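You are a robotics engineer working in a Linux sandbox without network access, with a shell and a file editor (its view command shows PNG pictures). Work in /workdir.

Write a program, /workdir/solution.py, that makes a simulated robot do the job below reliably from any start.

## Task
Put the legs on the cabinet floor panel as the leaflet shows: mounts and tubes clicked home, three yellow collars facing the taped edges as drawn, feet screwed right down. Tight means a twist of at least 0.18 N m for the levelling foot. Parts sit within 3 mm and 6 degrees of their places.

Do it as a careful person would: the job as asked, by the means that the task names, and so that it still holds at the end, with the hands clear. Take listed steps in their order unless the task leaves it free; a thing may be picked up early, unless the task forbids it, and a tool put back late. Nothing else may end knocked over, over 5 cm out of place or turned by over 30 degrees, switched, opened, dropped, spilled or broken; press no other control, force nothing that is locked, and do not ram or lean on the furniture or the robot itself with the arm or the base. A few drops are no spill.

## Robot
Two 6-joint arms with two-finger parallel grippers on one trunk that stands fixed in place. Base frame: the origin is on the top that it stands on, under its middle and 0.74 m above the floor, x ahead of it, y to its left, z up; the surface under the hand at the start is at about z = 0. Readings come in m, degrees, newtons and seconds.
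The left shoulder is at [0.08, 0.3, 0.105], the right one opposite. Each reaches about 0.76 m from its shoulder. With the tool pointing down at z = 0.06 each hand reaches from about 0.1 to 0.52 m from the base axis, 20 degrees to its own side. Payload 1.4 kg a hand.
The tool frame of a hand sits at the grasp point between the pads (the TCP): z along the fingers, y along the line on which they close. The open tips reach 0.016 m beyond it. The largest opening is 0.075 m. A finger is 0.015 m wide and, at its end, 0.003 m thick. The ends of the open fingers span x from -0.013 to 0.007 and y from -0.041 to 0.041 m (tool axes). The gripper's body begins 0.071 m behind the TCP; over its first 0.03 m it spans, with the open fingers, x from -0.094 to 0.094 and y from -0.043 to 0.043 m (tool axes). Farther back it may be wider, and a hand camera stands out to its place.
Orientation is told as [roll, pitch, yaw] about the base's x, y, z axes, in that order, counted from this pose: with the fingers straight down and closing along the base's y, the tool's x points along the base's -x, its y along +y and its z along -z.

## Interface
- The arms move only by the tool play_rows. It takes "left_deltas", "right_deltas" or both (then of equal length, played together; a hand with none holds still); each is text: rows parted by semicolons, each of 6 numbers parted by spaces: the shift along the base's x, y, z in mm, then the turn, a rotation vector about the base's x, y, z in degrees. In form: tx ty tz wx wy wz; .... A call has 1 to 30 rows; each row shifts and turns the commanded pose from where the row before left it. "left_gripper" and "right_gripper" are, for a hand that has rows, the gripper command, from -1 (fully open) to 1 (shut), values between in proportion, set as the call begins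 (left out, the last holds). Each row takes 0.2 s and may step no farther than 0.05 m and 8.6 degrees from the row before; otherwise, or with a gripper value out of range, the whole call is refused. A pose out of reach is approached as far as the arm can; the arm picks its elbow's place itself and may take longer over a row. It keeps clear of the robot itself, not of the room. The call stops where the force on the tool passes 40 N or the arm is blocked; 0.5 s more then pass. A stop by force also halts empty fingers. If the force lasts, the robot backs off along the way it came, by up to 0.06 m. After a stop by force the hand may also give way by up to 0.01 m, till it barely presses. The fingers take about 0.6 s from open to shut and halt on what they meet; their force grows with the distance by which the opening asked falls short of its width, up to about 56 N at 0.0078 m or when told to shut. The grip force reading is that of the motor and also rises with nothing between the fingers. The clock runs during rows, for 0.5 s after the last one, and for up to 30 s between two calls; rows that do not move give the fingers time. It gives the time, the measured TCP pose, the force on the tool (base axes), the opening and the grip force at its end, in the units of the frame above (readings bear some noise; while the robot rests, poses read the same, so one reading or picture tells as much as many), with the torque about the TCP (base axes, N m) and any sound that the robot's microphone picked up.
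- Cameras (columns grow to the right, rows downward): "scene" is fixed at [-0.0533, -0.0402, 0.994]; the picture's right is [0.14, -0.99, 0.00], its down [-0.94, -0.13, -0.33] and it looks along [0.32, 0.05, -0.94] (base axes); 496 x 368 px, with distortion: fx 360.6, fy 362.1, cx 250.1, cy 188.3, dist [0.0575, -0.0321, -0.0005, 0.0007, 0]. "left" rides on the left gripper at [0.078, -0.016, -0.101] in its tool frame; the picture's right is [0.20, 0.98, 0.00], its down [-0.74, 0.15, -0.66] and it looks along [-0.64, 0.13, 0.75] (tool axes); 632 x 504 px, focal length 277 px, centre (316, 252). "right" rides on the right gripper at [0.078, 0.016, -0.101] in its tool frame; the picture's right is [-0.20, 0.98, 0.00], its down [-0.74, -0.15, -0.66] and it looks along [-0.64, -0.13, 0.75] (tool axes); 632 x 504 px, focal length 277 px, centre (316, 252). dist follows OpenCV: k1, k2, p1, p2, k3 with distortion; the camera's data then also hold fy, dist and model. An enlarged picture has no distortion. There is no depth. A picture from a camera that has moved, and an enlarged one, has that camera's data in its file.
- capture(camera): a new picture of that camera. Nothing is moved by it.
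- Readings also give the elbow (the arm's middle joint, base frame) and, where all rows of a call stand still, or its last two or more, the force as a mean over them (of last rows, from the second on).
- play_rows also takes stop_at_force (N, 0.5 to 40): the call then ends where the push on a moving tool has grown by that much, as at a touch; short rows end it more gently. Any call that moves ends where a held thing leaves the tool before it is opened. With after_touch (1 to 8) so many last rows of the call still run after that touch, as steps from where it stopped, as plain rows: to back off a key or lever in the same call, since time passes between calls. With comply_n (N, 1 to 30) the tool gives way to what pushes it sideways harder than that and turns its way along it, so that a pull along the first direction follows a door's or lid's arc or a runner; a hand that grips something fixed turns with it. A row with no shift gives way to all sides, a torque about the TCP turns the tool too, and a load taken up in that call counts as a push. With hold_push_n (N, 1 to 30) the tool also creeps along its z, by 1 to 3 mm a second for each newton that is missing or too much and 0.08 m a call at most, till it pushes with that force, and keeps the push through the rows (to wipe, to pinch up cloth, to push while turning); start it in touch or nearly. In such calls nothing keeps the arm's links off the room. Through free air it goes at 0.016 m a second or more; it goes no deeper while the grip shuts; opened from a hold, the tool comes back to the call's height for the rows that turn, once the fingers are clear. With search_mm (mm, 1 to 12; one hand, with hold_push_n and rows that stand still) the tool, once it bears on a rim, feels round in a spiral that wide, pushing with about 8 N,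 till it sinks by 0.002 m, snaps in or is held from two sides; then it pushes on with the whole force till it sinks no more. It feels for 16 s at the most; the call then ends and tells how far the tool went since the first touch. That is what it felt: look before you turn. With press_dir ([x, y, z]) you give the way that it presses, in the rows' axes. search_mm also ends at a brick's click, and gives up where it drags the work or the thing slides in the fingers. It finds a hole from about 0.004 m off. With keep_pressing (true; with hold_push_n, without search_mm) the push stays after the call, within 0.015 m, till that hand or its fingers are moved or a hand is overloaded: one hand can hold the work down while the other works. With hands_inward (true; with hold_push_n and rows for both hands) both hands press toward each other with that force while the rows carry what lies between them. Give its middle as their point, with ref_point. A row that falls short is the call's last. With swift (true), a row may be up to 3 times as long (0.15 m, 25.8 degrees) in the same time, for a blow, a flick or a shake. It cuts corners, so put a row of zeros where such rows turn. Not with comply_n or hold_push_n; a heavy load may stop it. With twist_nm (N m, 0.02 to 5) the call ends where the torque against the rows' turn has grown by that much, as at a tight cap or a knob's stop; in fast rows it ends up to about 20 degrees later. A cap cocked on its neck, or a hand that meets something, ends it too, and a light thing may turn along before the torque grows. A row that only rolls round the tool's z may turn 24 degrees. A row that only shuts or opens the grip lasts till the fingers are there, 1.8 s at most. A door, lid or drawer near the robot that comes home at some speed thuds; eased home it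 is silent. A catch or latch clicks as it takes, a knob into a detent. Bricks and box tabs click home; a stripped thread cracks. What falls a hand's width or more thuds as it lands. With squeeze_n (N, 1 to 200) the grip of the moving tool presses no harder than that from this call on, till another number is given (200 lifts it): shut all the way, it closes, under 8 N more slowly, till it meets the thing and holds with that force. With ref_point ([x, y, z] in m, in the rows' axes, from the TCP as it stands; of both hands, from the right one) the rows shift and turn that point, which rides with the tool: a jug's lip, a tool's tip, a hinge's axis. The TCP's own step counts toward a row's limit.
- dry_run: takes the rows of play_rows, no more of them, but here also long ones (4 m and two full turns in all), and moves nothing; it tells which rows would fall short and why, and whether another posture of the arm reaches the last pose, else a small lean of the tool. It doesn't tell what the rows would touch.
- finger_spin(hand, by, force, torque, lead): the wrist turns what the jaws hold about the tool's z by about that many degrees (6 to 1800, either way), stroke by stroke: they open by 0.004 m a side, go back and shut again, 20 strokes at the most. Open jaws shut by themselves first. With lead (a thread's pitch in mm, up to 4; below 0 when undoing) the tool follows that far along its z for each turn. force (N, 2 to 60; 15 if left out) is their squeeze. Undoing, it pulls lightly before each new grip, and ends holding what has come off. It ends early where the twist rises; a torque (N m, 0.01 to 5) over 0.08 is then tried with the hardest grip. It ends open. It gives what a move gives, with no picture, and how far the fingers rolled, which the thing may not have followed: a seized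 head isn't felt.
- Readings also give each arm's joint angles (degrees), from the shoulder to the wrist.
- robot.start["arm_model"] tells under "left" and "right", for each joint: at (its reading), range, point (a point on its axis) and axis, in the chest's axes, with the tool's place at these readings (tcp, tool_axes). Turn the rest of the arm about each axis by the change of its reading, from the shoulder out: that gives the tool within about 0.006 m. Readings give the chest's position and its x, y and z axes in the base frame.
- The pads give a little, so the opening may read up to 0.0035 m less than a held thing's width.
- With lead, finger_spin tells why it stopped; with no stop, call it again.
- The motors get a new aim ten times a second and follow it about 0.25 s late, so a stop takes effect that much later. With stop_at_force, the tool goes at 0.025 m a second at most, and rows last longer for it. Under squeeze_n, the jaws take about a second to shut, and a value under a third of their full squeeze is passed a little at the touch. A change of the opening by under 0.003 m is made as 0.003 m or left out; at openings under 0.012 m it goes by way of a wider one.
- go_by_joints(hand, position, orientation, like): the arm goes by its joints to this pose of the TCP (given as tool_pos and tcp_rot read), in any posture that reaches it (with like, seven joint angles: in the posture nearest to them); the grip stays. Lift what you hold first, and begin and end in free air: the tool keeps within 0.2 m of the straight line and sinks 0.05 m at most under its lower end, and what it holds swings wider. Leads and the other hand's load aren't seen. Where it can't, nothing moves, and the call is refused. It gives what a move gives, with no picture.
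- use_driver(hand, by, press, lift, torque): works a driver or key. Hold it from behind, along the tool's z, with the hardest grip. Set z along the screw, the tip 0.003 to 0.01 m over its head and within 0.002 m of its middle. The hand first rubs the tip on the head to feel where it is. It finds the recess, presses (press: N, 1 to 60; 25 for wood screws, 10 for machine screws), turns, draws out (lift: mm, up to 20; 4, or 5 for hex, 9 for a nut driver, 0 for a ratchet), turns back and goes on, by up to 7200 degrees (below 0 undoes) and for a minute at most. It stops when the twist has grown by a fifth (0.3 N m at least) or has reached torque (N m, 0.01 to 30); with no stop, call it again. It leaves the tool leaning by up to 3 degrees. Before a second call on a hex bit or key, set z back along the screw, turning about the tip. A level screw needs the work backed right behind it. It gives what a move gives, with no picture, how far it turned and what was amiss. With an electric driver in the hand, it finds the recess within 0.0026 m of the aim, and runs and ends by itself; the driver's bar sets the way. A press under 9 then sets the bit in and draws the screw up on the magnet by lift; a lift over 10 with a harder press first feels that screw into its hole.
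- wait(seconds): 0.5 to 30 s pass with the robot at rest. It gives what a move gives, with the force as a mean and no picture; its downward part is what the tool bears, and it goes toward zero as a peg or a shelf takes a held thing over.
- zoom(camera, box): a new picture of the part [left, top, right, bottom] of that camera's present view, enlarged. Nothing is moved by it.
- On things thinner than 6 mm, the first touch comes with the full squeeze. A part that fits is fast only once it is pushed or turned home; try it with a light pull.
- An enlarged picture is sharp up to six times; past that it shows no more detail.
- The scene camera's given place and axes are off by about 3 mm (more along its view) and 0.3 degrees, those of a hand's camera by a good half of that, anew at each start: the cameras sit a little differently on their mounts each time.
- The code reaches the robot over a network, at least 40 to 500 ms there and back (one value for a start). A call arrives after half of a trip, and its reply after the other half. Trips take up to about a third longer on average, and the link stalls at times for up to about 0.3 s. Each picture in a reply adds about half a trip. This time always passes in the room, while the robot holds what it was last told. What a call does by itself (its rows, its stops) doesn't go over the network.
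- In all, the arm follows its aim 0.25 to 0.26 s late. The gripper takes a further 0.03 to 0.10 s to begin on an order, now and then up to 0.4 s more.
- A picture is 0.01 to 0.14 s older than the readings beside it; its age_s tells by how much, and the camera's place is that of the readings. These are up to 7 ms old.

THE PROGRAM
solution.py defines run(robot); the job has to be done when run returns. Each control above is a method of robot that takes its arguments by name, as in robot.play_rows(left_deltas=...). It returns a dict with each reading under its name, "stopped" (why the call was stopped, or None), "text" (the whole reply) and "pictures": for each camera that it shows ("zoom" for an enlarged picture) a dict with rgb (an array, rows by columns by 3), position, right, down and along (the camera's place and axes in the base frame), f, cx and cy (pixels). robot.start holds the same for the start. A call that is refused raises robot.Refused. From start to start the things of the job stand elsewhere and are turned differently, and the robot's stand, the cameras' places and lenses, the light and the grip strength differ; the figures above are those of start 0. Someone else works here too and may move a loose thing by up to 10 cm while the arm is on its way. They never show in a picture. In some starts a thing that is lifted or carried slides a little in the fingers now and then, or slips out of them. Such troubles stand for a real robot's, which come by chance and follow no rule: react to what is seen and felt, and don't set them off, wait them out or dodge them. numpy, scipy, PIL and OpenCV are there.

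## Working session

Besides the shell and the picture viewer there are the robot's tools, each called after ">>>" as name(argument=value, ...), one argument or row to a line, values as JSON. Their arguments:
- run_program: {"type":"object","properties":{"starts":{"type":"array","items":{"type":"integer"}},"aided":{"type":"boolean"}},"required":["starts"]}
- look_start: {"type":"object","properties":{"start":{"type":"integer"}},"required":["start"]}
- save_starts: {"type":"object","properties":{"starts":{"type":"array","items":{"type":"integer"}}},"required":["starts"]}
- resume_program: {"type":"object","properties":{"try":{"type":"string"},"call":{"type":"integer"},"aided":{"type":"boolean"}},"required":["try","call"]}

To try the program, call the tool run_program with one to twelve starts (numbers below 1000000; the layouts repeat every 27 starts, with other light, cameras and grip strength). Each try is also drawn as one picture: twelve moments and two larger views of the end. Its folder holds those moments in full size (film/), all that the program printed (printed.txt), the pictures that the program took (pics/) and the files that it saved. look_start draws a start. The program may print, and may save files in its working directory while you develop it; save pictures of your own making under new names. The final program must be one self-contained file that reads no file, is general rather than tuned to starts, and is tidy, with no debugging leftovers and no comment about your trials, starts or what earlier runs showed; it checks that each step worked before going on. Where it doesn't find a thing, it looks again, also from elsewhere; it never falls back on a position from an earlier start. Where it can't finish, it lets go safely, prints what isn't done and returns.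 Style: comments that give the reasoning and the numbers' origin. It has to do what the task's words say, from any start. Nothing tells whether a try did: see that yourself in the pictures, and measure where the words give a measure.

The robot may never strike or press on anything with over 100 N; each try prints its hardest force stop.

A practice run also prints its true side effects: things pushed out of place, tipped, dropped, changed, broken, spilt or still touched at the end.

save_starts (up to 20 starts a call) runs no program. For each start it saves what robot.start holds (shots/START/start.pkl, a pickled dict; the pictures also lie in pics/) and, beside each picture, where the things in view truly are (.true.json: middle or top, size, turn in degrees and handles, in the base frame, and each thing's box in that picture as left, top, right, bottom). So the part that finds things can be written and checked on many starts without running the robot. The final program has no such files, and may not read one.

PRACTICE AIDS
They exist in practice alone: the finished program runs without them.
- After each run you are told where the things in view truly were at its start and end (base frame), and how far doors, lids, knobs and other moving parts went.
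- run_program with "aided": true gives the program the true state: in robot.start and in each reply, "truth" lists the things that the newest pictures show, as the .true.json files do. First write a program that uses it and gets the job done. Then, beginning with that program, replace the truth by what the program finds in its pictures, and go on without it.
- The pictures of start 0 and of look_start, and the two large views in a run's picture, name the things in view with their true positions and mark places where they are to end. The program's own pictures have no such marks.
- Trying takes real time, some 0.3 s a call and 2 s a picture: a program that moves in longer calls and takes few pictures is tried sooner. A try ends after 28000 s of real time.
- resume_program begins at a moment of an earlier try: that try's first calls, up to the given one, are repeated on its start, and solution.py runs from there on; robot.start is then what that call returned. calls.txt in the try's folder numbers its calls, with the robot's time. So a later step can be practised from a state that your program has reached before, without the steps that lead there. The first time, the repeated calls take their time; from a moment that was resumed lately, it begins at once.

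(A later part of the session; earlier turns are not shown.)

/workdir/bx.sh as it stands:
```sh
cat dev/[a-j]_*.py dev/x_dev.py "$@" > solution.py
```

>>> resume_program(
  try="063_start165",
  call=95,
)

```text
start 165: the program ran to its end; ended at 233 s after 38 calls; force stops 0; side effects: none; picture: runs/064_start165/film.png
truly, at the start (base frame, m): cabinet floor panel middle [0.35, 0.036, 0.009], turned -88.0 degrees; plinth collar middle [0.412, 0.243, 0.012], turned -76.0 degrees; plinth collar middle [0.437, 0.351, 0.012], turned -120.0 degrees; plinth collar middle [0.492, 0.231, 0.012], turned 3.0 degrees; leg mount middle [0.123, 0.195, 0.018], turned -97.0 degrees; leg tube middle [0.383, -0.159, 0.052], turned -81.0 degrees; levelling foot middle [0.122, -0.12, 0.021], turned -70.0 degrees; leg mount middle [0.21, 0.281, 0.018], turned -106.0 degrees; leg tube middle [0.393, -0.256, 0.052], turned -94.0 degrees; levelling foot middle [0.206, -0.229, 0.021], turned -105.0 degrees; leg mount middle [0.311, 0.243, 0.018], turned -82.0 degrees; leg tube middle [0.469, -0.145, 0.052], turned -106.0 degrees; levelling foot middle [0.306, -0.164, 0.021], turned -90.0 degrees; leg mount middle [0.319, 0.326, 0.018], turned -83.0 degrees; leg tube middle [0.497, -0.229, 0.052], turned -75.0 degrees; levelling foot middle [0.305, -0.257, 0.021], turned -87.0 degrees
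truly, at the end (base frame, m): cabinet floor panel middle [0.35, 0.036, 0.009], turned -88.0 degrees; plinth collar middle [0.412, 0.243, 0.012], turned -76.0 degrees; plinth collar middle [0.437, 0.351, 0.012], turned -120.0 degrees; plinth collar middle [0.492, 0.231, 0.012], turned 3.0 degrees; leg mount middle [0.26, 0.125, 0.027], turned -88.0 degrees; leg tube middle [0.383, -0.159, 0.052], turned -81.0 degrees; levelling foot middle [0.122, -0.12, 0.021], turned -70.0 degrees; leg mount middle [0.21, 0.281, 0.018], turned -106.0 degrees; leg tube middle [0.393, -0.256, 0.052], turned -94.0 degrees; levelling foot middle [0.206, -0.229, 0.021], turned -105.0 degrees; leg mount middle [0.311, 0.243, 0.018], turned -82.0 degrees; leg tube middle [0.469, -0.145, 0.052], turned -106.0 degrees; levelling foot middle [0.306, -0.164, 0.021], turned -90.0 degrees; leg mount middle [0.267, -0.059, 0.027], turned -178.0 degrees; leg tube middle [0.497, -0.229, 0.052], turned -75.0 degrees; levelling foot middle [0.305, -0.257, 0.021], turned -87.0 degrees
Not done: a collar isn't fitted; a foot isn't fitted; a mount isn't fitted; a tube isn't fitted.
```

```bash
cd /workdir && sh bx.sh; cat runs/064_start165/log.txt | cut -c1-170; python3 fin.py v/final.py
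```

```text
MOVE mount 3 left 0.9 [122.42 199.01   0.46] lean 14 t 175.0 plans 0 (0, 0) goal [261.88 126.22   9.  ] 0
   loose 1.0 0.23 [-0.45 -0.67  0.11] -0.5
   grip 0.0435 [ 1.2 -0.1  0.9] [ 0.12 -0.85  0.39]
   held 1.0 0.16 [ 0.29  0.26 -0.19] [ 0.08  0.36 -0.24] y 0.26
   panel 0.96 0.63 [-3.13  1.01  1.34] -0.02
   aim (0, 0) [-0.66 -0.56 11.04]
   sunk 24 [-0.27 -0.77  0.25] [ 2.2 -0.1  6.9]
      press 8 [ 1.5 -1.6 13.4] 44.2 1
      press 16 [ 0.   0.  21.1] 43.5 1
   ! 127 heard : snap
      press 21 [ 1.1 -0.2 25.8] 42.4 2
   home 0.6 [ 2.4 -1.6  5.8] 2
end 133 cpu 8 real 175
never used: []
attributes never read: []
undefined: []
2272 lines
```

```bash
cd /workdir && python3 fin.py && cp -r dev old/dev_0305 && cp solution.py old/final_0305.py && grep -n -i "trial\|earlier\|showed\|\blog(\|save(\|open(\|pickle\|TODO\|debug\|layout\|start [0-9]\|tries\b" solution.py | cut -c1-170; awk 'length>120' solution.py | wc -l; python3 -c "import ast;ast.parse(open('solution.py').read());print('ok')"; grep -n "print(" solution.py
```

```text
never used: []
attributes never read: []
undefined: []
2272 lines
472:        red, green, blue = np.log(cv2.GaussianBlur(view.rgb.astype(np.float32), (0, 0), 0.7) + 8).transpose(2, 0, 1)
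773:    def settle(self, pose, tolerance=0.001, tries=4, off_centre=1.0):
777:        for attempt in range(tries + 3):    # the last three only if it is still far off
780:            if attempt >= tries and self.miss(pose) < tolerance + 0.003:
981:        red, green, blue = np.log(cv2.GaussianBlur(view.rgb.astype(np.float32), (0, 0), 1.2) + 6).transpose(2, 0, 1)
0
ok
2234:                print(f"Looking again: {trouble}.")
2262:            print(f"Not done: {'; '.join(faults)}.")
2264:            print("Done: four legs are clicked home, with their collars and tight feet.")
```

>>> run_program(
  starts=[20,21,22,23,24,25,26],
)

```text
start 20: the program ran to its end; ended at 1639 s after 1035 calls; force stops 0; side effects: none; picture: runs/065_start20/film.png
truly, at the start (base frame, m): cabinet floor panel middle [0.299, 0.051, 0.009], turned -85.0 degrees; plinth collar middle [0.39, 0.25, 0.012], turned -81.0 degrees; plinth collar middle [0.488, 0.33, 0.012], turned -121.0 degrees; plinth collar middle [0.513, 0.205, 0.012], turned 1.0 degrees; leg mount middle [0.173, 0.251, 0.018], turned -101.0 degrees; leg tube middle [0.486, -0.071, 0.052], turned -91.0 degrees; levelling foot middle [0.172, -0.152, 0.021], turned -55.0 degrees; leg mount middle [0.206, 0.343, 0.018], turned -96.0 degrees; leg tube middle [0.384, -0.168, 0.052], turned -79.0 degrees; levelling foot middle [0.149, -0.24, 0.021], turned -73.0 degrees; leg mount middle [0.309, 0.25, 0.018], turned -103.0 degrees; leg tube middle [0.473, -0.153, 0.052], turned -95.0 degrees; levelling foot middle [0.269, -0.145, 0.021], turned -107.0 degrees; leg mount middle [0.315, 0.342, 0.018], turned -75.0 degrees; leg tube middle [0.42, -0.253, 0.052], turned -120.0 degrees; levelling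 foot middle [0.245, -0.25, 0.021], turned -91.0 degrees
truly, at the end (base frame, m): cabinet floor panel middle [0.299, 0.052, 0.009], turned -85.0 degrees; plinth collar middle [0.214, -0.048, 0.096], turned -85.0 degrees; plinth collar middle [0.198, 0.135, 0.096], turned -85.0 degrees; plinth collar middle [0.397, -0.038, 0.096], turned 6.0 degrees; leg mount middle [0.204, 0.136, 0.027], turned -175.0 degrees; leg tube middle [0.204, 0.136, 0.074], turned -42.0 degrees; levelling foot middle [0.38, 0.151, 0.121], turned -2.0 degrees; leg mount middle [0.38, 0.151, 0.027], turned -85.0 degrees; leg tube middle [0.38, 0.151, 0.074], turned -88.0 degrees; levelling foot middle [0.221, -0.048, 0.121], turned -26.0 degrees; leg mount middle [0.221, -0.048, 0.027], turned -174.0 degrees; leg tube middle [0.396, -0.032, 0.074], turned -78.0 degrees; levelling foot middle [0.396, -0.032, 0.121], turned -104.0 degrees; leg mount middle [0.396, -0.032, 0.027], turned -175.0 degrees; leg tube middle [0.221, -0.048, 0.074], turned -68.0 degrees; levelling foot middle [0.204, 0.136, 0.121], turned -7.0 degrees
Done: four legs are clicked home, with their collars and tight feet.

start 21: the program ran to its end; ended at 1976 s after 1113 calls; force stops 0; side effects: none; picture: runs/065_start21/film.png
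truly, at the start (base frame, m): cabinet floor panel middle [0.283, 0.137, 0.009], turned -95.0 degrees; plinth collar middle [0.503, 0.249, 0.012], turned -99.0 degrees; plinth collar middle [0.419, 0.375, 0.012], turned -109.0 degrees; plinth collar middle [0.512, 0.362, 0.012], turned -11.0 degrees; leg mount middle [0.218, 0.335, 0.018], turned -111.0 degrees; leg tube middle [0.395, -0.055, 0.052], turned -93.0 degrees; levelling foot middle [0.178, -0.058, 0.021], turned -98.0 degrees; leg mount middle [0.187, 0.42, 0.018], turned -95.0 degrees; leg tube middle [0.377, -0.117, 0.052], turned -84.0 degrees; levelling foot middle [0.175, -0.154, 0.021], turned -80.0 degrees; leg mount middle [0.322, 0.333, 0.018], turned -97.0 degrees; leg tube middle [0.491, 0.073, 0.052], turned -88.0 degrees; levelling foot middle [0.276, -0.051, 0.021], turned -91.0 degrees; leg mount middle [0.297, 0.449, 0.018], turned -103.0 degrees; leg tube middle [0.456, -0.06, 0.052], turned -87.0 degrees; levelling foot middle [0.306, -0.157, 0.021], turned -103.0 degrees
truly, at the end (base frame, m): cabinet floor panel middle [0.283, 0.138, 0.009], turned -95.0 degrees; plinth collar middle [0.182, 0.054, 0.096], turned -95.0 degrees; plinth collar middle [0.197, 0.236, 0.096], turned -95.0 degrees; plinth collar middle [0.363, 0.033, 0.096], turned -5.0 degrees; leg mount middle [0.204, 0.236, 0.027], turned -95.0 degrees; leg tube middle [0.204, 0.236, 0.074], turned -55.0 degrees; levelling foot middle [0.379, 0.222, 0.121], turned -53.0 degrees; leg mount middle [0.188, 0.053, 0.027], turned 176.0 degrees; leg tube middle [0.188, 0.053, 0.074], turned -64.0 degrees; levelling foot middle [0.364, 0.039, 0.121], turned -46.0 degrees; leg mount middle [0.379, 0.222, 0.027], turned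 175.0 degrees; leg tube middle [0.379, 0.222, 0.074], turned -70.0 degrees; levelling foot middle [0.188, 0.053, 0.121], turned -68.0 degrees; leg mount middle [0.364, 0.039, 0.027], turned 85.0 degrees; leg tube middle [0.364, 0.039, 0.074], turned -75.0 degrees; levelling foot middle [0.204, 0.236, 0.121], turned -69.0 degrees
Looking again: a mount isn't where it was.
Done: four legs are clicked home, with their collars and tight feet.

start 22: the program ran to its end; ended at 1958 s after 1226 calls; force stops 0; side effects: none; picture: runs/065_start22/film.png
truly, at the start (base frame, m): cabinet floor panel middle [0.326, 0.142, 0.009], turned -85.0 degrees; plinth collar middle [0.422, 0.354, 0.012], turned -89.0 degrees; plinth collar middle [0.446, 0.445, 0.012], turned -80.0 degrees; plinth collar middle [0.492, 0.357, 0.012], turned -24.0 degrees; leg mount middle [0.23, 0.338, 0.018], turned -100.0 degrees; leg tube middle [0.376, -0.047, 0.052], turned -90.0 degrees; levelling foot middle [0.116, 0.069, 0.021], turned -58.0 degrees; leg mount middle [0.138, 0.365, 0.018], turned -87.0 degrees; leg tube middle [0.381, -0.132, 0.052], turned -80.0 degrees; levelling foot middle [0.137, -0.065, 0.021], turned -52.0 degrees; leg mount middle [0.321, 0.331, 0.018], turned -91.0 degrees; leg tube middle [0.469, -0.043, 0.052], turned -87.0 degrees; levelling foot middle [0.264, -0.058, 0.021], turned -78.0 degrees; leg mount middle [0.314, 0.424, 0.018], turned -84.0 degrees; leg tube middle [0.46, -0.127, 0.052], turned -115.0 degrees; levelling foot middle [0.298, -0.138, 0.021], turned -97.0 degrees
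truly, at the end (base frame, m): cabinet floor panel middle [0.326, 0.143, 0.009], turned -85.0 degrees; plinth collar middle [0.225, 0.227, 0.096], turned -86.0 degrees; plinth collar middle [0.24, 0.043, 0.096], turned -87.0 degrees; plinth collar middle [0.423, 0.052, 0.096], turned 5.0 degrees; leg mount middle [0.247, 0.044, 0.027], turned -177.0 degrees; leg tube middle [0.231, 0.227, 0.074], turned 180.0 degrees; levelling foot middle [0.247, 0.044, 0.121], turned -72.0 degrees; leg mount middle [0.231, 0.227, 0.027], turned -175.0 degrees; leg tube middle [0.247, 0.044, 0.074], turned -47.0 degrees; levelling foot middle [0.407, 0.242, 0.121], turned 24.0 degrees; leg mount middle [0.407, 0.242, 0.027], turned -85.0 degrees; leg tube middle [0.407, 0.242, 0.074], turned -51.0 degrees; levelling foot middle [0.231, 0.227, 0.121], turned -69.0 degrees; leg mount middle [0.422, 0.058, 0.027], turned -86.0 degrees; leg tube middle [0.422, 0.058, 0.074], turned -88.0 degrees; levelling foot middle [0.422, 0.058, 0.121], turned -74.0 degrees
Looking again: stopped in row 4 (left hand): the held thing left the tool; the commanded pose is now the measured one.
Looking again: a collar isn't where it was.
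Done: four legs are clicked home, with their collars and tight feet.

start 23: the program ran to its end; ended at 1773 s after 1141 calls; force stops 0; side effects: none; picture: runs/065_start23/film.png
truly, at the start (base frame, m): cabinet floor panel middle [0.349, 0.045, 0.009], turned -97.0 degrees; plinth collar middle [0.401, 0.234, 0.012], turned -82.0 degrees; plinth collar middle [0.467, 0.33, 0.012], turned -72.0 degrees; plinth collar middle [0.482, 0.258, 0.012], turned -15.0 degrees; leg mount middle [0.128, 0.215, 0.018], turned -95.0 degrees; leg tube middle [0.372, -0.14, 0.052], turned -90.0 degrees; levelling foot middle [0.137, -0.032, 0.021], turned -80.0 degrees; leg mount middle [0.212, 0.308, 0.018], turned -59.0 degrees; leg tube middle [0.383, -0.247, 0.052], turned -80.0 degrees; levelling foot middle [0.129, -0.175, 0.021], turned -108.0 degrees; leg mount middle [0.326, 0.242, 0.018], turned -82.0 degrees; leg tube middle [0.466, -0.149, 0.052], turned -97.0 degrees; levelling foot middle [0.261, -0.155, 0.021], turned -106.0 degrees; leg mount middle [0.315, 0.361, 0.018], turned -87.0 degrees; leg tube middle [0.527, -0.237, 0.052], turned -96.0 degrees; levelling foot middle [0.261, -0.254, 0.021], turned -78.0 degrees
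truly, at the end (base frame, m): cabinet floor panel middle [0.348, 0.046, 0.009], turned -97.0 degrees; plinth collar middle [0.266, 0.149, 0.096], turned -97.0 degrees; plinth collar middle [0.424, -0.062, 0.096], turned -6.0 degrees; plinth collar middle [0.244, -0.034, 0.096], turned -97.0 degrees; leg mount middle [0.273, 0.148, 0.027], turned -97.0 degrees; leg tube middle [0.447, 0.126, 0.074], turned -61.0 degrees; levelling foot middle [0.273, 0.148, 0.121], turned 8.0 degrees; leg mount middle [0.447, 0.126, 0.027], turned -97.0 degrees; leg tube middle [0.25, -0.035, 0.074], turned -37.0 degrees; levelling foot middle [0.25, -0.035, 0.121], turned -81.0 degrees; leg mount middle [0.25, -0.035, 0.027], turned 173.0 degrees; leg tube middle [0.425, -0.056, 0.074], turned -80.0 degrees; levelling foot middle [0.447, 0.126, 0.121], turned -86.0 degrees; leg mount middle [0.425, -0.056, 0.027], turned 83.0 degrees; leg tube middle [0.273, 0.148, 0.074], turned -43.0 degrees; levelling foot middle [0.425, -0.056, 0.121], turned -36.0 degrees
Looking again: the left hand is held up 9 mm short.
Looking again: a collar isn't where it was.
Done: four legs are clicked home, with their collars and tight feet.

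start 24: the program ran to its end; ended at 1558 s after 1007 calls; force stops 0; side effects: none; picture: runs/065_start24/film.png
truly, at the start (base frame, m): cabinet floor panel middle [0.326, 0.142, 0.009], turned -87.0 degrees; plinth collar middle [0.369, 0.335, 0.012], turned -104.0 degrees; plinth collar middle [0.433, 0.435, 0.012], turned -72.0 degrees; plinth collar middle [0.465, 0.353, 0.012], turned 14.0 degrees; leg mount middle [0.184, 0.341, 0.018], turned -78.0 degrees; leg tube middle [0.393, -0.054, 0.052], turned -74.0 degrees; levelling foot middle [0.162, -0.049, 0.021], turned -113.0 degrees; leg mount middle [0.168, 0.436, 0.018], turned -100.0 degrees; leg tube middle [0.395, -0.147, 0.052], turned -76.0 degrees; levelling foot middle [0.202, -0.149, 0.021], turned -109.0 degrees; leg mount middle [0.271, 0.346, 0.018], turned -76.0 degrees; leg tube middle [0.513, 0.021, 0.052], turned -66.0 degrees; levelling foot middle [0.318, -0.05, 0.021], turned -90.0 degrees; leg mount middle [0.304, 0.438, 0.018], turned -103.0 degrees; leg tube middle [0.477, -0.111, 0.052], turned -81.0 degrees; levelling foot middle [0.306, -0.157, 0.021], turned -78.0 degrees
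truly, at the end (base frame, m): cabinet floor panel middle [0.326, 0.142, 0.009], turned -87.0 degrees; plinth collar middle [0.228, 0.229, 0.096], turned -87.0 degrees; plinth collar middle [0.237, 0.045, 0.096], turned -88.0 degrees; plinth collar middle [0.42, 0.048, 0.096], turned 3.0 degrees; leg mount middle [0.234, 0.229, 0.027], turned -88.0 degrees; leg tube middle [0.234, 0.229, 0.074], turned -36.0 degrees; levelling foot middle [0.244, 0.045, 0.121], turned -98.0 degrees; leg mount middle [0.42, 0.055, 0.027], turned -177.0 degrees; leg tube middle [0.244, 0.045, 0.074], turned -33.0 degrees; levelling foot middle [0.41, 0.238, 0.121], turned -51.0 degrees; leg mount middle [0.41, 0.238, 0.027], turned -87.0 degrees; leg tube middle [0.41, 0.238, 0.074], turned -46.0 degrees; levelling foot middle [0.234, 0.229, 0.121], turned -74.0 degrees; leg mount middle [0.244, 0.045, 0.027], turned -177.0 degrees; leg tube middle [0.42, 0.055, 0.074], turned -9.0 degrees; levelling foot middle [0.42, 0.055, 0.121], turned -49.0 degrees
Done: four legs are clicked home, with their collars and tight feet.

start 25: the program ran to its end; ended at 1650 s after 1012 calls; force stops 0; side effects: none; picture: runs/065_start25/film.png
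truly, at the start (base frame, m): cabinet floor panel middle [0.303, 0.14, 0.009], turned -86.0 degrees; plinth collar middle [0.399, 0.348, 0.012], turned -81.0 degrees; plinth collar middle [0.491, 0.426, 0.012], turned -84.0 degrees; plinth collar middle [0.522, 0.328, 0.012], turned -14.0 degrees; leg mount middle [0.216, 0.344, 0.018], turned -87.0 degrees; leg tube middle [0.368, -0.047, 0.052], turned -82.0 degrees; levelling foot middle [0.187, -0.047, 0.021], turned -89.0 degrees; leg mount middle [0.227, 0.433, 0.018], turned -85.0 degrees; leg tube middle [0.398, -0.117, 0.052], turned -73.0 degrees; levelling foot middle [0.18, -0.16, 0.021], turned -90.0 degrees; leg mount middle [0.316, 0.359, 0.018], turned -89.0 degrees; leg tube middle [0.455, -0.052, 0.052], turned -95.0 degrees; levelling foot middle [0.279, -0.048, 0.021], turned -98.0 degrees; leg mount middle [0.327, 0.445, 0.018], turned -73.0 degrees; leg tube middle [0.465, -0.12, 0.052], turned -90.0 degrees; levelling foot middle [0.29, -0.139, 0.021], turned -87.0 degrees
truly, at the end (base frame, m): cabinet floor panel middle [0.303, 0.14, 0.009], turned -86.0 degrees; plinth collar middle [0.215, 0.043, 0.096], turned -86.0 degrees; plinth collar middle [0.204, 0.227, 0.096], turned -87.0 degrees; plinth collar middle [0.398, 0.048, 0.096], turned 4.0 degrees; leg mount middle [0.211, 0.227, 0.027], turned -86.0 degrees; leg tube middle [0.211, 0.227, 0.074], turned -61.0 degrees; levelling foot middle [0.386, 0.238, 0.121], turned -28.0 degrees; leg mount middle [0.386, 0.238, 0.027], turned -86.0 degrees; leg tube middle [0.222, 0.043, 0.074], turned -38.0 degrees; levelling foot middle [0.398, 0.054, 0.121], turned -57.0 degrees; leg mount middle [0.222, 0.043, 0.027], turned -176.0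 degrees; leg tube middle [0.386, 0.238, 0.074], turned -59.0 degrees; levelling foot middle [0.222, 0.043, 0.121], turned -128.0 degrees; leg mount middle [0.398, 0.054, 0.027], turned -176.0 degrees; leg tube middle [0.398, 0.054, 0.074], turned -67.0 degrees; levelling foot middle [0.211, 0.227, 0.121], turned -58.0 degrees
Done: four legs are clicked home, with their collars and tight feet.

start 26: the program ran to its end; ended at 1938 s after 1048 calls; force stops 0; side effects: none; picture: runs/065_start26/film.png
truly, at the start (base frame, m): cabinet floor panel middle [0.297, 0.05, 0.009], turned -92.0 degrees; plinth collar middle [0.419, 0.239, 0.012], turned -84.0 degrees; plinth collar middle [0.417, 0.339, 0.012], turned -89.0 degrees; plinth collar middle [0.489, 0.132, 0.012], turned 19.0 degrees; leg mount middle [0.182, 0.243, 0.018], turned -74.0 degrees; leg tube middle [0.487, -0.045, 0.052], turned -119.0 degrees; levelling foot middle [0.161, -0.148, 0.021], turned -122.0 degrees; leg mount middle [0.191, 0.347, 0.018], turned -83.0 degrees; leg tube middle [0.405, -0.206, 0.052], turned -98.0 degrees; levelling foot middle [0.224, -0.231, 0.021], turned -95.0 degrees; leg mount middle [0.31, 0.242, 0.018], turned -89.0 degrees; leg tube middle [0.467, -0.136, 0.052], turned -73.0 degrees; levelling foot middle [0.287, -0.137, 0.021], turned -75.0 degrees; leg mount middle [0.306, 0.347, 0.018], turned -86.0 degrees; leg tube middle [0.517, -0.212, 0.052], turned -64.0 degrees; levelling foot middle [0.328, -0.25, 0.021], turned -100.0 degrees
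truly, at the end (base frame, m): cabinet floor panel middle [0.297, 0.051, 0.009], turned -92.0 degrees; plinth collar middle [0.2, -0.036, 0.096], turned -92.0 degrees; plinth collar middle [0.207, 0.147, 0.096], turned -94.0 degrees; plinth collar middle [0.381, -0.052, 0.096], turned -4.0 degrees; leg mount middle [0.39, 0.139, 0.027], turned -93.0 degrees; leg tube middle [0.39, 0.139, 0.074], turned -114.0 degrees; levelling foot middle [0.214, 0.147, 0.121], turned -102.0 degrees; leg mount middle [0.214, 0.147, 0.027], turned -93.0 degrees; leg tube middle [0.206, -0.038, 0.074], turned -54.0 degrees; levelling foot middle [0.382, -0.045, 0.121], turned -58.0 degrees; leg mount middle [0.382, -0.045, 0.027], turned -92.0 degrees; leg tube middle [0.382, -0.045, 0.074], turned -53.0 degrees; levelling foot middle [0.39, 0.139, 0.121], turned -6.0 degrees; leg mount middle [0.206, -0.038, 0.027], turned 178.0 degrees; leg tube middle [0.214, 0.147, 0.074], turned -3.0 degrees; levelling foot middle [0.206, -0.038, 0.121], turned -114.0 degrees
Done: four legs are clicked home, with their collars and tight feet.
```

```bash
cd /workdir && cmp solution.py old/final_0305.py && wc -l solution.py && ls runs | tail -12
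```

```text
2272 solution.py
063_start178
063_start179
063_start180
063_start181
064_start165
065_start20
065_start21
065_start22
065_start23
065_start24
065_start25
065_start26
```

```bash
cd /workdir && ls runs/065_start22 runs/065_start23 && cat runs/065_start22/printed.txt && cat runs/065_start23/printed.txt
```

```text
runs/065_start22:
calls.txt
film
film.png
pics
printed.txt
solution.py

runs/065_start23:
calls.txt
film
film.png
pics
printed.txt
solution.py
Looking again: stopped in row 4 (left hand): the held thing left the tool; the commanded pose is now the measured one.
Looking again: a collar isn't where it was.
Done: four legs are clicked home, with their collars and tight feet.
Looking again: the left hand is held up 9 mm short.
Looking again: a collar isn't where it was.
Done: four legs are clicked home, with their collars and tight feet.
```

```bash
cd /workdir && sed -n 1,420p solution.py
```

```text
"""Fit four legs to a cabinet's floor panel, in the leaflet's order.

Mounts and tubes are pressed in until their catches are heard, three collars are slid on facing
the taped edges, and the feet are screwed down until the twist rises.

The arms are soft and their readings are off by millimetres and degrees, while the parts go in
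with about a millimetre of play. So all is measured with the hands' cameras: the panel's holes
show each arm's errors, and just before a part goes in, both it and the panel are measured again
by their outlines. Job.work always takes the first step that is still wanting, so a dropped or
moved part, or a catch that has let go, is dealt with by looking again and carrying on.

Lengths are in m and angles in degrees (those of joints and twists in radians) unless told otherwise.
"""
import collections
import contextlib
import functools
import itertools
import re

import cv2
import numpy as np
from scipy.optimize import least_squares
from scipy.spatial.transform import Rotation

# ---- Geometry ----

UP = np.array([0.0, 0.0, 1.0])
TOOL_DOWN = np.diag([-1.0, 1.0, -1.0])    # tool axes at roll = pitch = yaw = 0


def rot(vector):
    """Rotation matrix of a rotation vector (radians)."""
    return cv2.Rodrigues(np.asarray(vector, float))[0]


def rotvec(matrix):
    return Rotation.from_matrix(matrix).as_rotvec()


def about_z(degrees):
    return rot([0.0, 0.0, np.radians(degrees)])


def wrap(degrees, period=360.0):
    return (degrees + period / 2) % period - period / 2


def heading(vector):
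    return np.degrees(np.arctan2(vector[1], vector[0]))


def norm(vector):
    return float(np.linalg.norm(vector))


def angle_about(axis, a, b):
    """The turn (radians) about the axis from direction a to direction b."""
    across = [axis[1] * a[2] - axis[2] * a[1], axis[2] * a[0] - axis[0] * a[2], axis[0] * a[1] - axis[1] * a[0]]
    return np.arctan2(b @ across, a @ b - (a @ axis) * (b @ axis))


class Pose:
    """A rigid frame: origin p and axes R (as columns)."""

    def __init__(self, p=(0, 0, 0), R=None):
        self.p = np.array(p, float)
        self.R = np.eye(3) if R is None else np.array(R, float)

    def __mul__(self, other):
        return Pose(self.p + self.R @ other.p, self.R @ other.R)

    def __call__(self, points):
        return np.asarray(points, float) @ self.R.T + self.p

    def inv(self):
        return Pose(-self.R.T @ self.p, self.R.T)

    def shifted(self, shift):
        return Pose(self.p + shift, self.R)

    def raised(self, height):
        return Pose(self.p + height * UP, self.R)

    def nudged(self, twist):
        """Shifted by twist[:3] and turned about its own origin by twist[3:], both in base axes."""
        return Pose(self.p + twist[:3], rot(twist[3:]) @ self.R)

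    def twist_to(self, other):
        return np.r_[other.p - self.p, rotvec(other.R @ self.R.T)]

    def turned_about(self, point, turn):
        return Pose(point + turn @ (self.p - point), turn @ self.R)

    @property
    def yaw(self):
        return heading(self.R[:, 0])

    @property
    def tilt(self):
        return np.degrees(np.arccos(np.clip(self.R[2, 2], -1, 1)))


def flat_pose(x, y, z, yaw=0.0):
    return Pose((x, y, z), about_z(yaw))


def tool_pose(point, azimuth, lean):
    """Fingers leaning from straight down toward the azimuth; the pads stay upright."""
    return Pose(point, about_z(azimuth) @ rot([0.0, -np.radians(lean), 0.0]) @ TOOL_DOWN)


class View:
    """A picture without distortion, with the camera's corrected pose (right, down, along)."""

    def __init__(self, picture):
        self.rgb = np.ascontiguousarray(picture["rgb"])
        self.f = float(picture["f"])
        self.centre = np.array([picture["cx"], picture["cy"]], float)
        axes = np.array([picture["right"], picture["down"], picture["along"]], float).T
        self.pose = self.given = Pose(picture["position"], Rotation.from_matrix(axes).as_matrix())
        self.size = np.array(self.rgb.shape[1::-1])
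        self.shades, self.masks = {}, {}
        self.hidden = np.zeros(self.rgb.shape[:2], np.uint8)    # 1 where the robot is in the way

    def project(self, points, pose=None):
        pose = pose or self.pose
        local = (np.asarray(points, float) - pose.p) @ pose.R
        return local[..., :2] / np.maximum(local[..., 2:], 1e-3) * self.f + self.centre

    def depth(self, points):
        return (points - self.pose.p) @ self.pose.R[:, 2]

    def scale(self, point):
        """Pixels a metre at a point; nothing of interest is nearer than the fingertips."""
        return self.f / max(self.depth(point), 0.12)

    def rays(self, pixels):
        flat = (np.asarray(pixels, float) - self.centre) / self.f
        return np.concatenate([flat, np.ones(flat.shape[:-1] + (1,))], -1) @ self.pose.R.T

    def inside(self, pixels, border=2):
        return np.all((pixels > border) & (pixels < self.size - 1 - border), axis=-1)

    def box_round(self, points):
        """A part of the picture, of its shape and at least 0.4 of its size, that holds the points."""
        pixels = self.project(points)
        low, high = np.clip(pixels.min(0), 0, self.size), np.clip(pixels.max(0), 0, self.size)
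        half = self.size / 2 * np.clip(1.1 * ((high - low) / self.size).max(), 0.4, 1.0)
        middle = np.clip((low + high) / 2, half, self.size - half)
        return [int(round(edge)) for edge in np.r_[middle - half, middle + half]]


# ---- An arm's kinematics and errors ----

JOINTS = [0, 1, 3, 4, 5, 6]    # the third of the seven readings is a joint that this arm lacks


class Kinematics:
    """The nominal arm of robot.start["arm_model"] and its errors, learnt from pictures."""

    # Errors: 6 joint offsets, 4 sags (rad per N m, joints 2 to 5), 6 backlashes, the arm's
    # stand (shift, tilt) and the camera's seat (shift, turn). Means and spreads are those of
    # hand-camera measurements of this arm; the seat's are the ones that the manual gives. The
    # stand's place and turn are left free, since the panel's aren't known beforehand.
    ERROR_MEAN = np.r_[np.zeros(6), np.radians([0.04, 0.08, 0.24, 0.28]),
                       np.radians([-0.13, -0.01, -0.01, 0, -0.06, -0.04]),
                       0, 0, 0, 0, np.radians(-0.9), 0, np.zeros(6)]
    ERROR_SPREAD = np.r_[np.radians([1.0, 0.7, 0.7, 2.0, 2.0, 3.0]), np.radians([0.03, 0.06, 0.08, 0.2]),
                         np.radians([0.03] * 6), 0.03, 0.03, 0.005, np.radians([0.4, 0.4, 4.0]),
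                         [0.002] * 3, np.radians([0.17] * 3)]

    def __init__(self, model, chest):
        self.q0 = np.radians(model["at"])[JOINTS]
        self.limits = np.radians(model["range"])[JOINTS]
        self.points = np.array(model["point"])[JOINTS] + chest
        self.axes = np.array(model["axis"])[JOINTS]
        self.axes /= np.linalg.norm(self.axes, axis=1)[:, None]
        axes = Rotation.from_matrix(np.array(model["tool_axes"]).T).as_matrix()
        self.home = Pose(np.array(model["tcp"]) + chest, axes)
        self.base = self.points[0]
        self.cross = self.points[5] + self.axes[5] * ((self.points[4] - self.points[5]) @ self.axes[5])
        self.errors = self.ERROR_MEAN.copy()
        self.jaws = Pose()    # the middle between the pads lies up to 2.5 mm beside the TCP that is read

    def forward(self, q):
        """The tool's pose, and each joint's axis and a point on it."""
        R, t = np.eye(3), np.zeros(3)
        axes, points = np.empty((6, 3)), np.empty((6, 3))
        for i in range(6):
            axes[i], points[i] = R @ self.axes[i], R @ self.points[i] + t
            R = R @ rot(self.axes[i] * (q[i] - self.q0[i]))
            t = points[i] - R @ self.points[i]
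        return Pose(R @ self.home.p + t, R @ self.home.R), axes, points

    def inverse(self, pose):
        """Joint angles for a pose as the motors read it (elbow up), or None.

        Joints 2 to 4 are parallel, and the last two axes meet in the arm's plane."""
        (spin, pitch, _, _, swing, roll), (_, shoulder, elbow, wrist, _, _) = self.axes, self.points
        target = (pose * self.home.inv())(self.cross)
        d1 = angle_about(spin, self.cross - self.base, target - self.base)
        back = rot(-spin * d1)
        turn = back @ pose.R @ self.home.R.T
        d234 = angle_about(pitch, roll, turn @ roll)
        tipped = rot(pitch * d234)
        d5 = angle_about(swing, roll, tipped.T @ turn @ roll)
        d6 = angle_about(roll, swing, rot(-swing * d5) @ tipped.T @ turn @ swing)
        span = self.base + back @ (target - self.base) - tipped @ (self.cross - wrist) - shoulder
        upper, fore = elbow - shoulder, wrist - elbow
        cosine = (span @ span - upper @ upper - fore @ fore) / (2 * norm(upper) * norm(fore))
        if abs(cosine) > 1:
            return None
        d3 = np.arccos(cosine) - angle_about(pitch, upper, fore)
        d2 = angle_about(pitch, upper + rot(pitch * d3) @ fore, span)
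        return self.q0 + wrap(np.array([d1, d2, d3, d234 - d2 - d3, d5, d6]), 2 * np.pi)

    def jacobian(self, q):
        tool, axes, points = self.forward(q)
        return np.vstack([np.cross(axes, tool.p - points).T, axes.T])

    def margin(self, q):
        """Degrees to the nearest joint limit."""
        if q is None:
            return -np.inf
        return np.degrees(min((q - self.limits[:, 0]).min(), (self.limits[:, 1] - q).min()))

    def gravity_torques(self, q):
        """From rough link masses (kg); only the shape matters, the sag factors are fitted."""
        tool, axes, at = self.forward(q)
        centres = np.array([(at[1] + at[2]) / 2, (at[2] + at[3]) / 2, (at[3] + at[4]) / 2, at[5],
                            tool.p - 0.11 * tool.R[:, 2]])
        weights = 9.81 * np.array([1.4, 1.0, 0.45, 0.4, 0.6])
        torques = np.zeros(6)
        for i in range(1, 6):
            moment = weights[i - 1:] @ (centres[i - 1:] - at[i])
            torques[i] = axes[i, 1] * moment[0] - axes[i, 0] * moment[1]
        return torques

    def correction(self, q, direction, errors=None, torques=None):
        """The motion that takes the tool from where it is read to where it is."""
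        e = self.errors if errors is None else errors
        torques = self.gravity_torques(q) if torques is None else torques
        bend = e[:6] + e[10:16] * direction
        bend[1:5] += e[6:10] * torques[1:5]
        stand = Pose().turned_about(self.base, rot(e[19:22])).shifted(e[16:19])
        return stand * self.forward(q + bend)[0] * self.forward(q)[0].inv()

    def camera_seat(self, errors=None):
        e = self.errors if errors is None else errors
        return Pose(e[22:25], rot(e[25:28]))

    def solve(self, pose):
        """Joint readings at which the tool truly has this pose, or None."""
        pose = pose * self.jaws.inv()
        q = self.inverse(pose)
        for _ in range(2):
            if q is not None:
                q = self.inverse(self.correction(q, 0.0).inv() * pose)
        return q

    def true_pose(self, q):
        return self.correction(q, 0.0) * self.forward(q)[0] * self.jaws

    def calibrate(self, shots):
        """Fit the errors to shots: (q, direction, given camera pose, seen pose, its weights)."""
        torques = [self.gravity_torques(shot[0]) for shot in shots]

        def misfit(x):
            e = self.ERROR_MEAN + x * self.ERROR_SPREAD
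            seat = self.camera_seat(e)
            return np.concatenate([weights @ seen.twist_to(self.correction(q, direction, e, torque) * given * seat)
                                   for (q, direction, given, seen, weights), torque in zip(shots, torques)])

        x, trust = (self.errors - self.ERROR_MEAN) / self.ERROR_SPREAD, np.ones(6 * len(shots))
        for _ in range(3):
            misses = misfit(x)
            rows = np.array([misfit(x + 0.01 * unit) - misses for unit in np.eye(len(x))]).T / 0.01
            for _ in range(4):    # a shot that disagrees with the others loses its weight
                step = np.linalg.solve(rows.T * trust @ rows + np.eye(len(x)), -rows.T * trust @ misses - x)
                sizes = np.sqrt(((misses + rows @ step).reshape(-1, 6) ** 2).mean(axis=1))
                trust = np.repeat(1 / (1 + (sizes / 2) ** 2), 6)
            x = x + step
        self.errors = self.ERROR_MEAN + x * self.ERROR_SPREAD

    def anchor(self):
        """Move the frame so that the stand is square and the hand started where it was read; returns that motion.

        At the start pose the readings are right to 2 or 3 mm, whatever the joints' errors are."""
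        before = self.correction(self.q0, 0.0)
        self.errors[21] = 0.0
        self.errors[16:18] += (self.home.p - self.correction(self.q0, 0.0)(self.home.p))[:2]
        return self.correction(self.q0, 0.0) * before.inv()


# ---- Finding the bare panel by its holes and tapes ----

# The panel's frame lies in the middle of its top face; -x points to the FRONT tape and -y to
# the END tape. Sizes are measured in hand-camera pictures.
PANEL_TOP = 0.018
LEG_PLACES = np.array([[0.088, -0.092, 0], [0.088, 0.092, 0], [-0.088, -0.092, 0], [-0.088, 0.092, 0]])
PEG_PLACES = 0.016 * np.array([[1, 1, 0], [-1, 1, 0], [-1, -1, 0], [1, -1, 0]])
HOLES = (LEG_PLACES[:, None] + PEG_PLACES).reshape(-1, 3)
HOLE_RADIUS = 0.004
TAPES = np.array([point for along in np.linspace(-0.04, 0.04, 17)
                  for point in ([-0.115, along, 0], [along, -0.115, 0])])


def dark_spots(view):
    """Middles (pixels) of the dark spots that have a hole's size if they lie on the panel."""
    grey = cv2.cvtColor(view.rgb, cv2.COLOR_RGB2GRAY).astype(np.float32)
    widest = int(2.6 * HOLE_RADIUS * view.f / (view.pose.p[2] - PANEL_TOP)) + 5
    paper = cv2.morphologyEx(cv2.GaussianBlur(grey, (0, 0), 1.0), cv2.MORPH_CLOSE, np.ones((widest | 1,) * 2))
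    dark = (grey < 0.72 * paper) & (paper > 60) & (view.hidden == 0)
    _, _, stats, middles = cv2.connectedComponentsWithStats(dark.astype(np.uint8))
    sides, pixels, middles = stats[1:, 2:4], stats[1:, 4], middles[1:]
    downward = np.maximum(-view.rays(middles)[:, 2], 1e-3)
    area = np.pi * (HOLE_RADIUS * view.f * downward / (view.pose.p[2] - PANEL_TOP)) ** 2 * downward
    good = (pixels > 0.5 * area) & (pixels < 1.7 * area + 8) & (pixels > 6)
    good &= (pixels > 0.5 * sides.prod(1)) & view.inside(middles, sides.max(1)[:, None] / 2 + 1)    # round and whole
    return middles[good]


def vote_for_panel(view, panel, reach, turns):
    """The poses of the panel and the camera that put most holes on dark spots, or None twice.

    The panel lies up to reach (m) from the given pose; the camera may be tipped by up to 6 degrees."""
    rays, best = view.rays(dark_spots(view)), (4.0, None, None)
    for tip in itertools.product((0, -0.07, 0.07), (0, -0.07, 0.07), (0,)):
        camera, ahead = view.pose.turned_about(view.pose.p, rot(tip)), rays @ rot(tip).T
        ground = camera.p + ahead * (PANEL_TOP - camera.p[2]) / np.minimum(ahead[:, 2:], -1e-3)
        # Each pairing of a spot with a hole proposes a shift; the right one suits many other pairs.
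        for turn in turns:
            turned = panel.turned_about(panel.p, about_z(turn))
            shifts = (ground[:, None] - turned(HOLES)).reshape(-1, 3)
            shifts = shifts[np.linalg.norm(shifts, axis=1) < reach]
            votes = np.exp(-((shifts[:, None] - shifts) ** 2).sum(2) / 0.007 ** 2).sum(1)
            if votes.max(initial=0) > best[0]:
                best = (votes.max(), turned.shifted(shifts[votes.argmax()]), camera)
    return best[1:]


def match_holes(view, panel, reach):
    """The camera's pose from the panel's holes, which lie up to reach (m) from where expected.

    Returns the pose and the matrix that weighs a twist from it, or None."""
    def misfit(twist, start, points, pixels):    # with a slight pull toward the start, for when the holes are few
        return np.r_[(view.project(points, start.nudged(twist)) - pixels).ravel(), 5 * twist[:3], 5 / 3 * twist[3:]]

    spots, holes = dark_spots(view), panel(HOLES)
    seen, camera = vote_for_panel(view, panel, reach, range(-12, 13, 2))
    if seen is None:
        return None
    pose = panel * seen.inv() * camera
    for tolerance in (0.014, 0.012, 0.008, 0.004, 0.002, 0.001):
        gaps = np.linalg.norm(view.project(holes, pose)[:, None] - spots, axis=2)
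        hit = gaps.min(1) < tolerance * view.f / np.linalg.norm(holes - pose.p, axis=1)
        if hit.sum() < 7:
            return None
        fit = least_squares(misfit, np.zeros(6), loss="soft_l1", args=(pose, holes[hit], spots[gaps.argmin(1)[hit]]))
        pose = pose.nudged(fit.x)
    if np.sqrt(np.mean(fit.fun[:-6] ** 2)) > 0.4 or hit.reshape(4, 4).any(1).sum() < 3:
        return None
    # Spots are found to 0.15 px; what the arm's model can't explain is 0.35 mm and 0.08 degrees.
    covariance = np.linalg.inv(fit.jac.T @ fit.jac) * 0.15 ** 2 + np.diag([0.00035] * 3 + [0.0014] * 3) ** 2
    return pose, np.linalg.cholesky(np.linalg.inv(covariance)).T


def tape_contrast(view, panel, pose):
    """How much yellower a picture, taken from this pose, is on the tapes than just inside them."""
    tapes, within = (view.project(panel(TAPES * scale), pose) for scale in (1.0, 0.7))
    shown = view.inside(tapes) & view.inside(within) & (sample(view.hidden, tapes[None])[0] == 0)
    contrast = sample(shade(view, "yellow"), tapes[None]) - sample(shade(view, "yellow"), within[None])
    return np.median(contrast[0, shown]) if shown.sum() > 12 else 0.0


def panel_in(view, guess):
    """The bare panel's pose within 0.2 m of the guess, or None."""
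    # Two groups of holes also suit a panel that lies a leg's spacing off, so each search spans less than that.
    for shift in sorted(itertools.product((0, -0.12, 0.12), (0, -0.12, 0.12), (0,)), key=norm):
        near, _ = vote_for_panel(view, guess.shifted(shift), 0.087, range(-45, 45, 3))
        # The holes look the same after half a turn, and nearly so after a quarter; the tapes tell the sides.
        for turn in (0, 90, -90, 180) if near else ():
            panel = near.turned_about(near.p, about_z(turn))
            match = match_holes(view, panel, 0.03)
            if match and tape_contrast(view, panel, match[0]) > 0.25:
                return panel
    return None


# ---- Fitting outlines to pictures ----

OUTLINE_STEP = 0.002    # between the points at which an outline is compared with a picture


def prism(outline, z0, z1):
    """Corners (m) of an upright convex solid; the arguments are in mm."""
    outline = np.asarray(outline, float)
    return np.vstack([np.c_[outline, np.full(len(outline), z)] for z in (z0, z1)]) / 1000


def circle(radius, x=0.0, y=0.0, start=0.0, end=360.0, count=36):
    angles = np.radians(np.linspace(start, end, count, endpoint=end - start < 360))
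    return np.c_[x + radius * np.cos(angles), y + radius * np.sin(angles)]


def rectangle(x0, x1, y0, y1):
    return np.array([[x0, y0], [x1, y0], [x1, y1], [x0, y1]], float)


def lathe(*profile, x=0.0, y=0.0):
    """A convex turned solid from (radius, z) pairs in mm."""
    return np.vstack([np.c_[circle(radius, x, y), np.full(36, z)] for radius, z in profile]) / 1000


def hull_of(pixels):
    """Indices of a point set's outline, clockwise in the picture."""
    return cv2.convexHull(pixels.astype(np.float32), returnPoints=False)[:, 0]


def cover(view, solids, grow=0):
```

View /workdir/runs/065_start22/film.png

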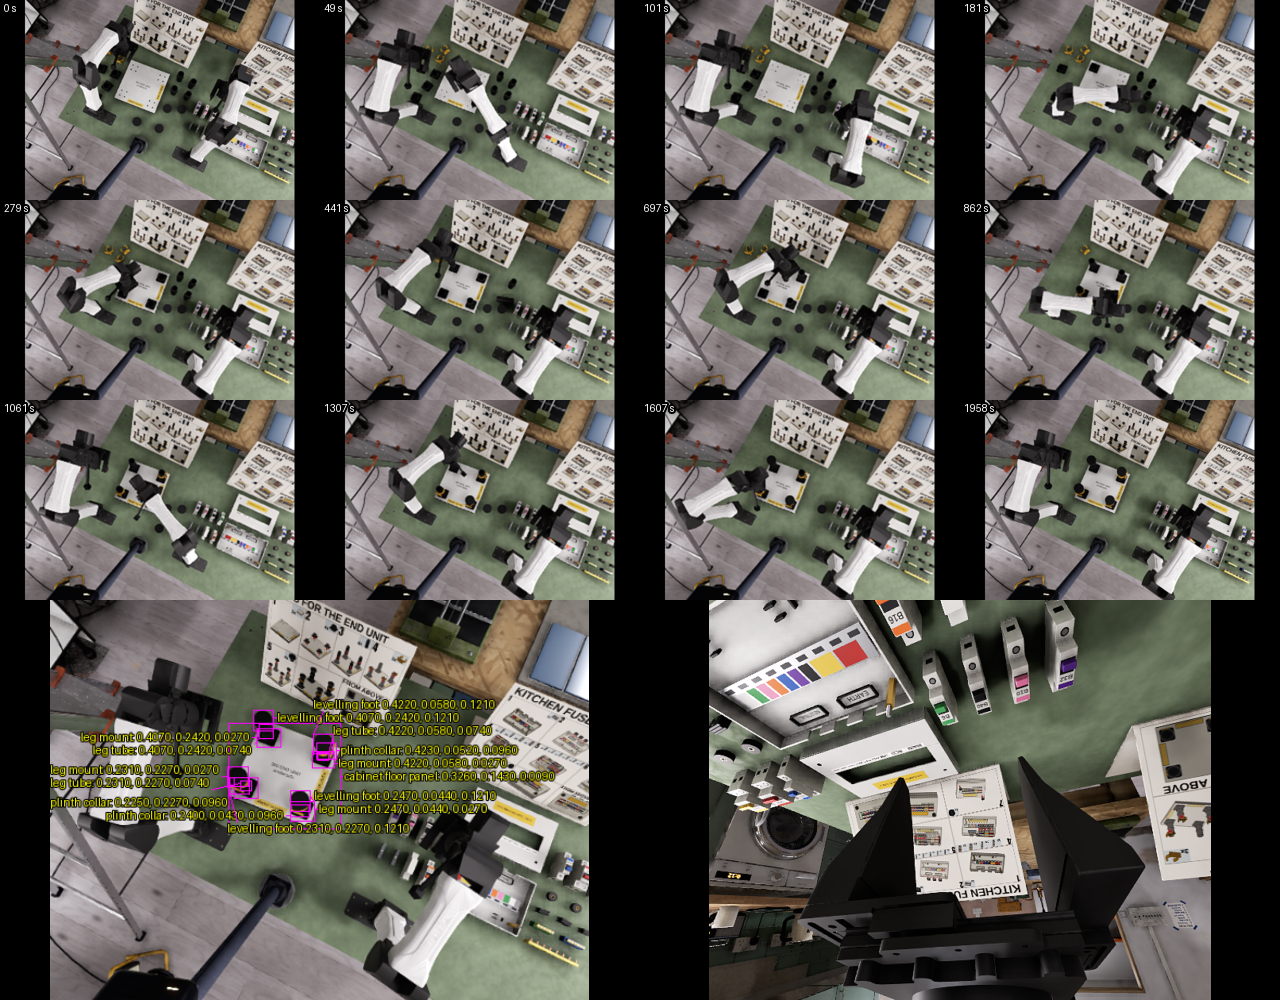

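```bash
cd /workdir && grep -n -i -B6 -A6 "left the tool" runs/065_start22/calls.txt | cut -c1-260 | head -60; wc -l runs/065_start22/calls.txt; ls runs/065_start22/film
```

```text
1226 runs/065_start22/calls.txt
00_0s.png
01_49s.png
02_101s.png
03_181s.png
04_279s.png
05_441s.png
06_697s.png
07_862s.png
08_1061s.png
09_1307s.png
10_1607s.png
11_1958s.png
```

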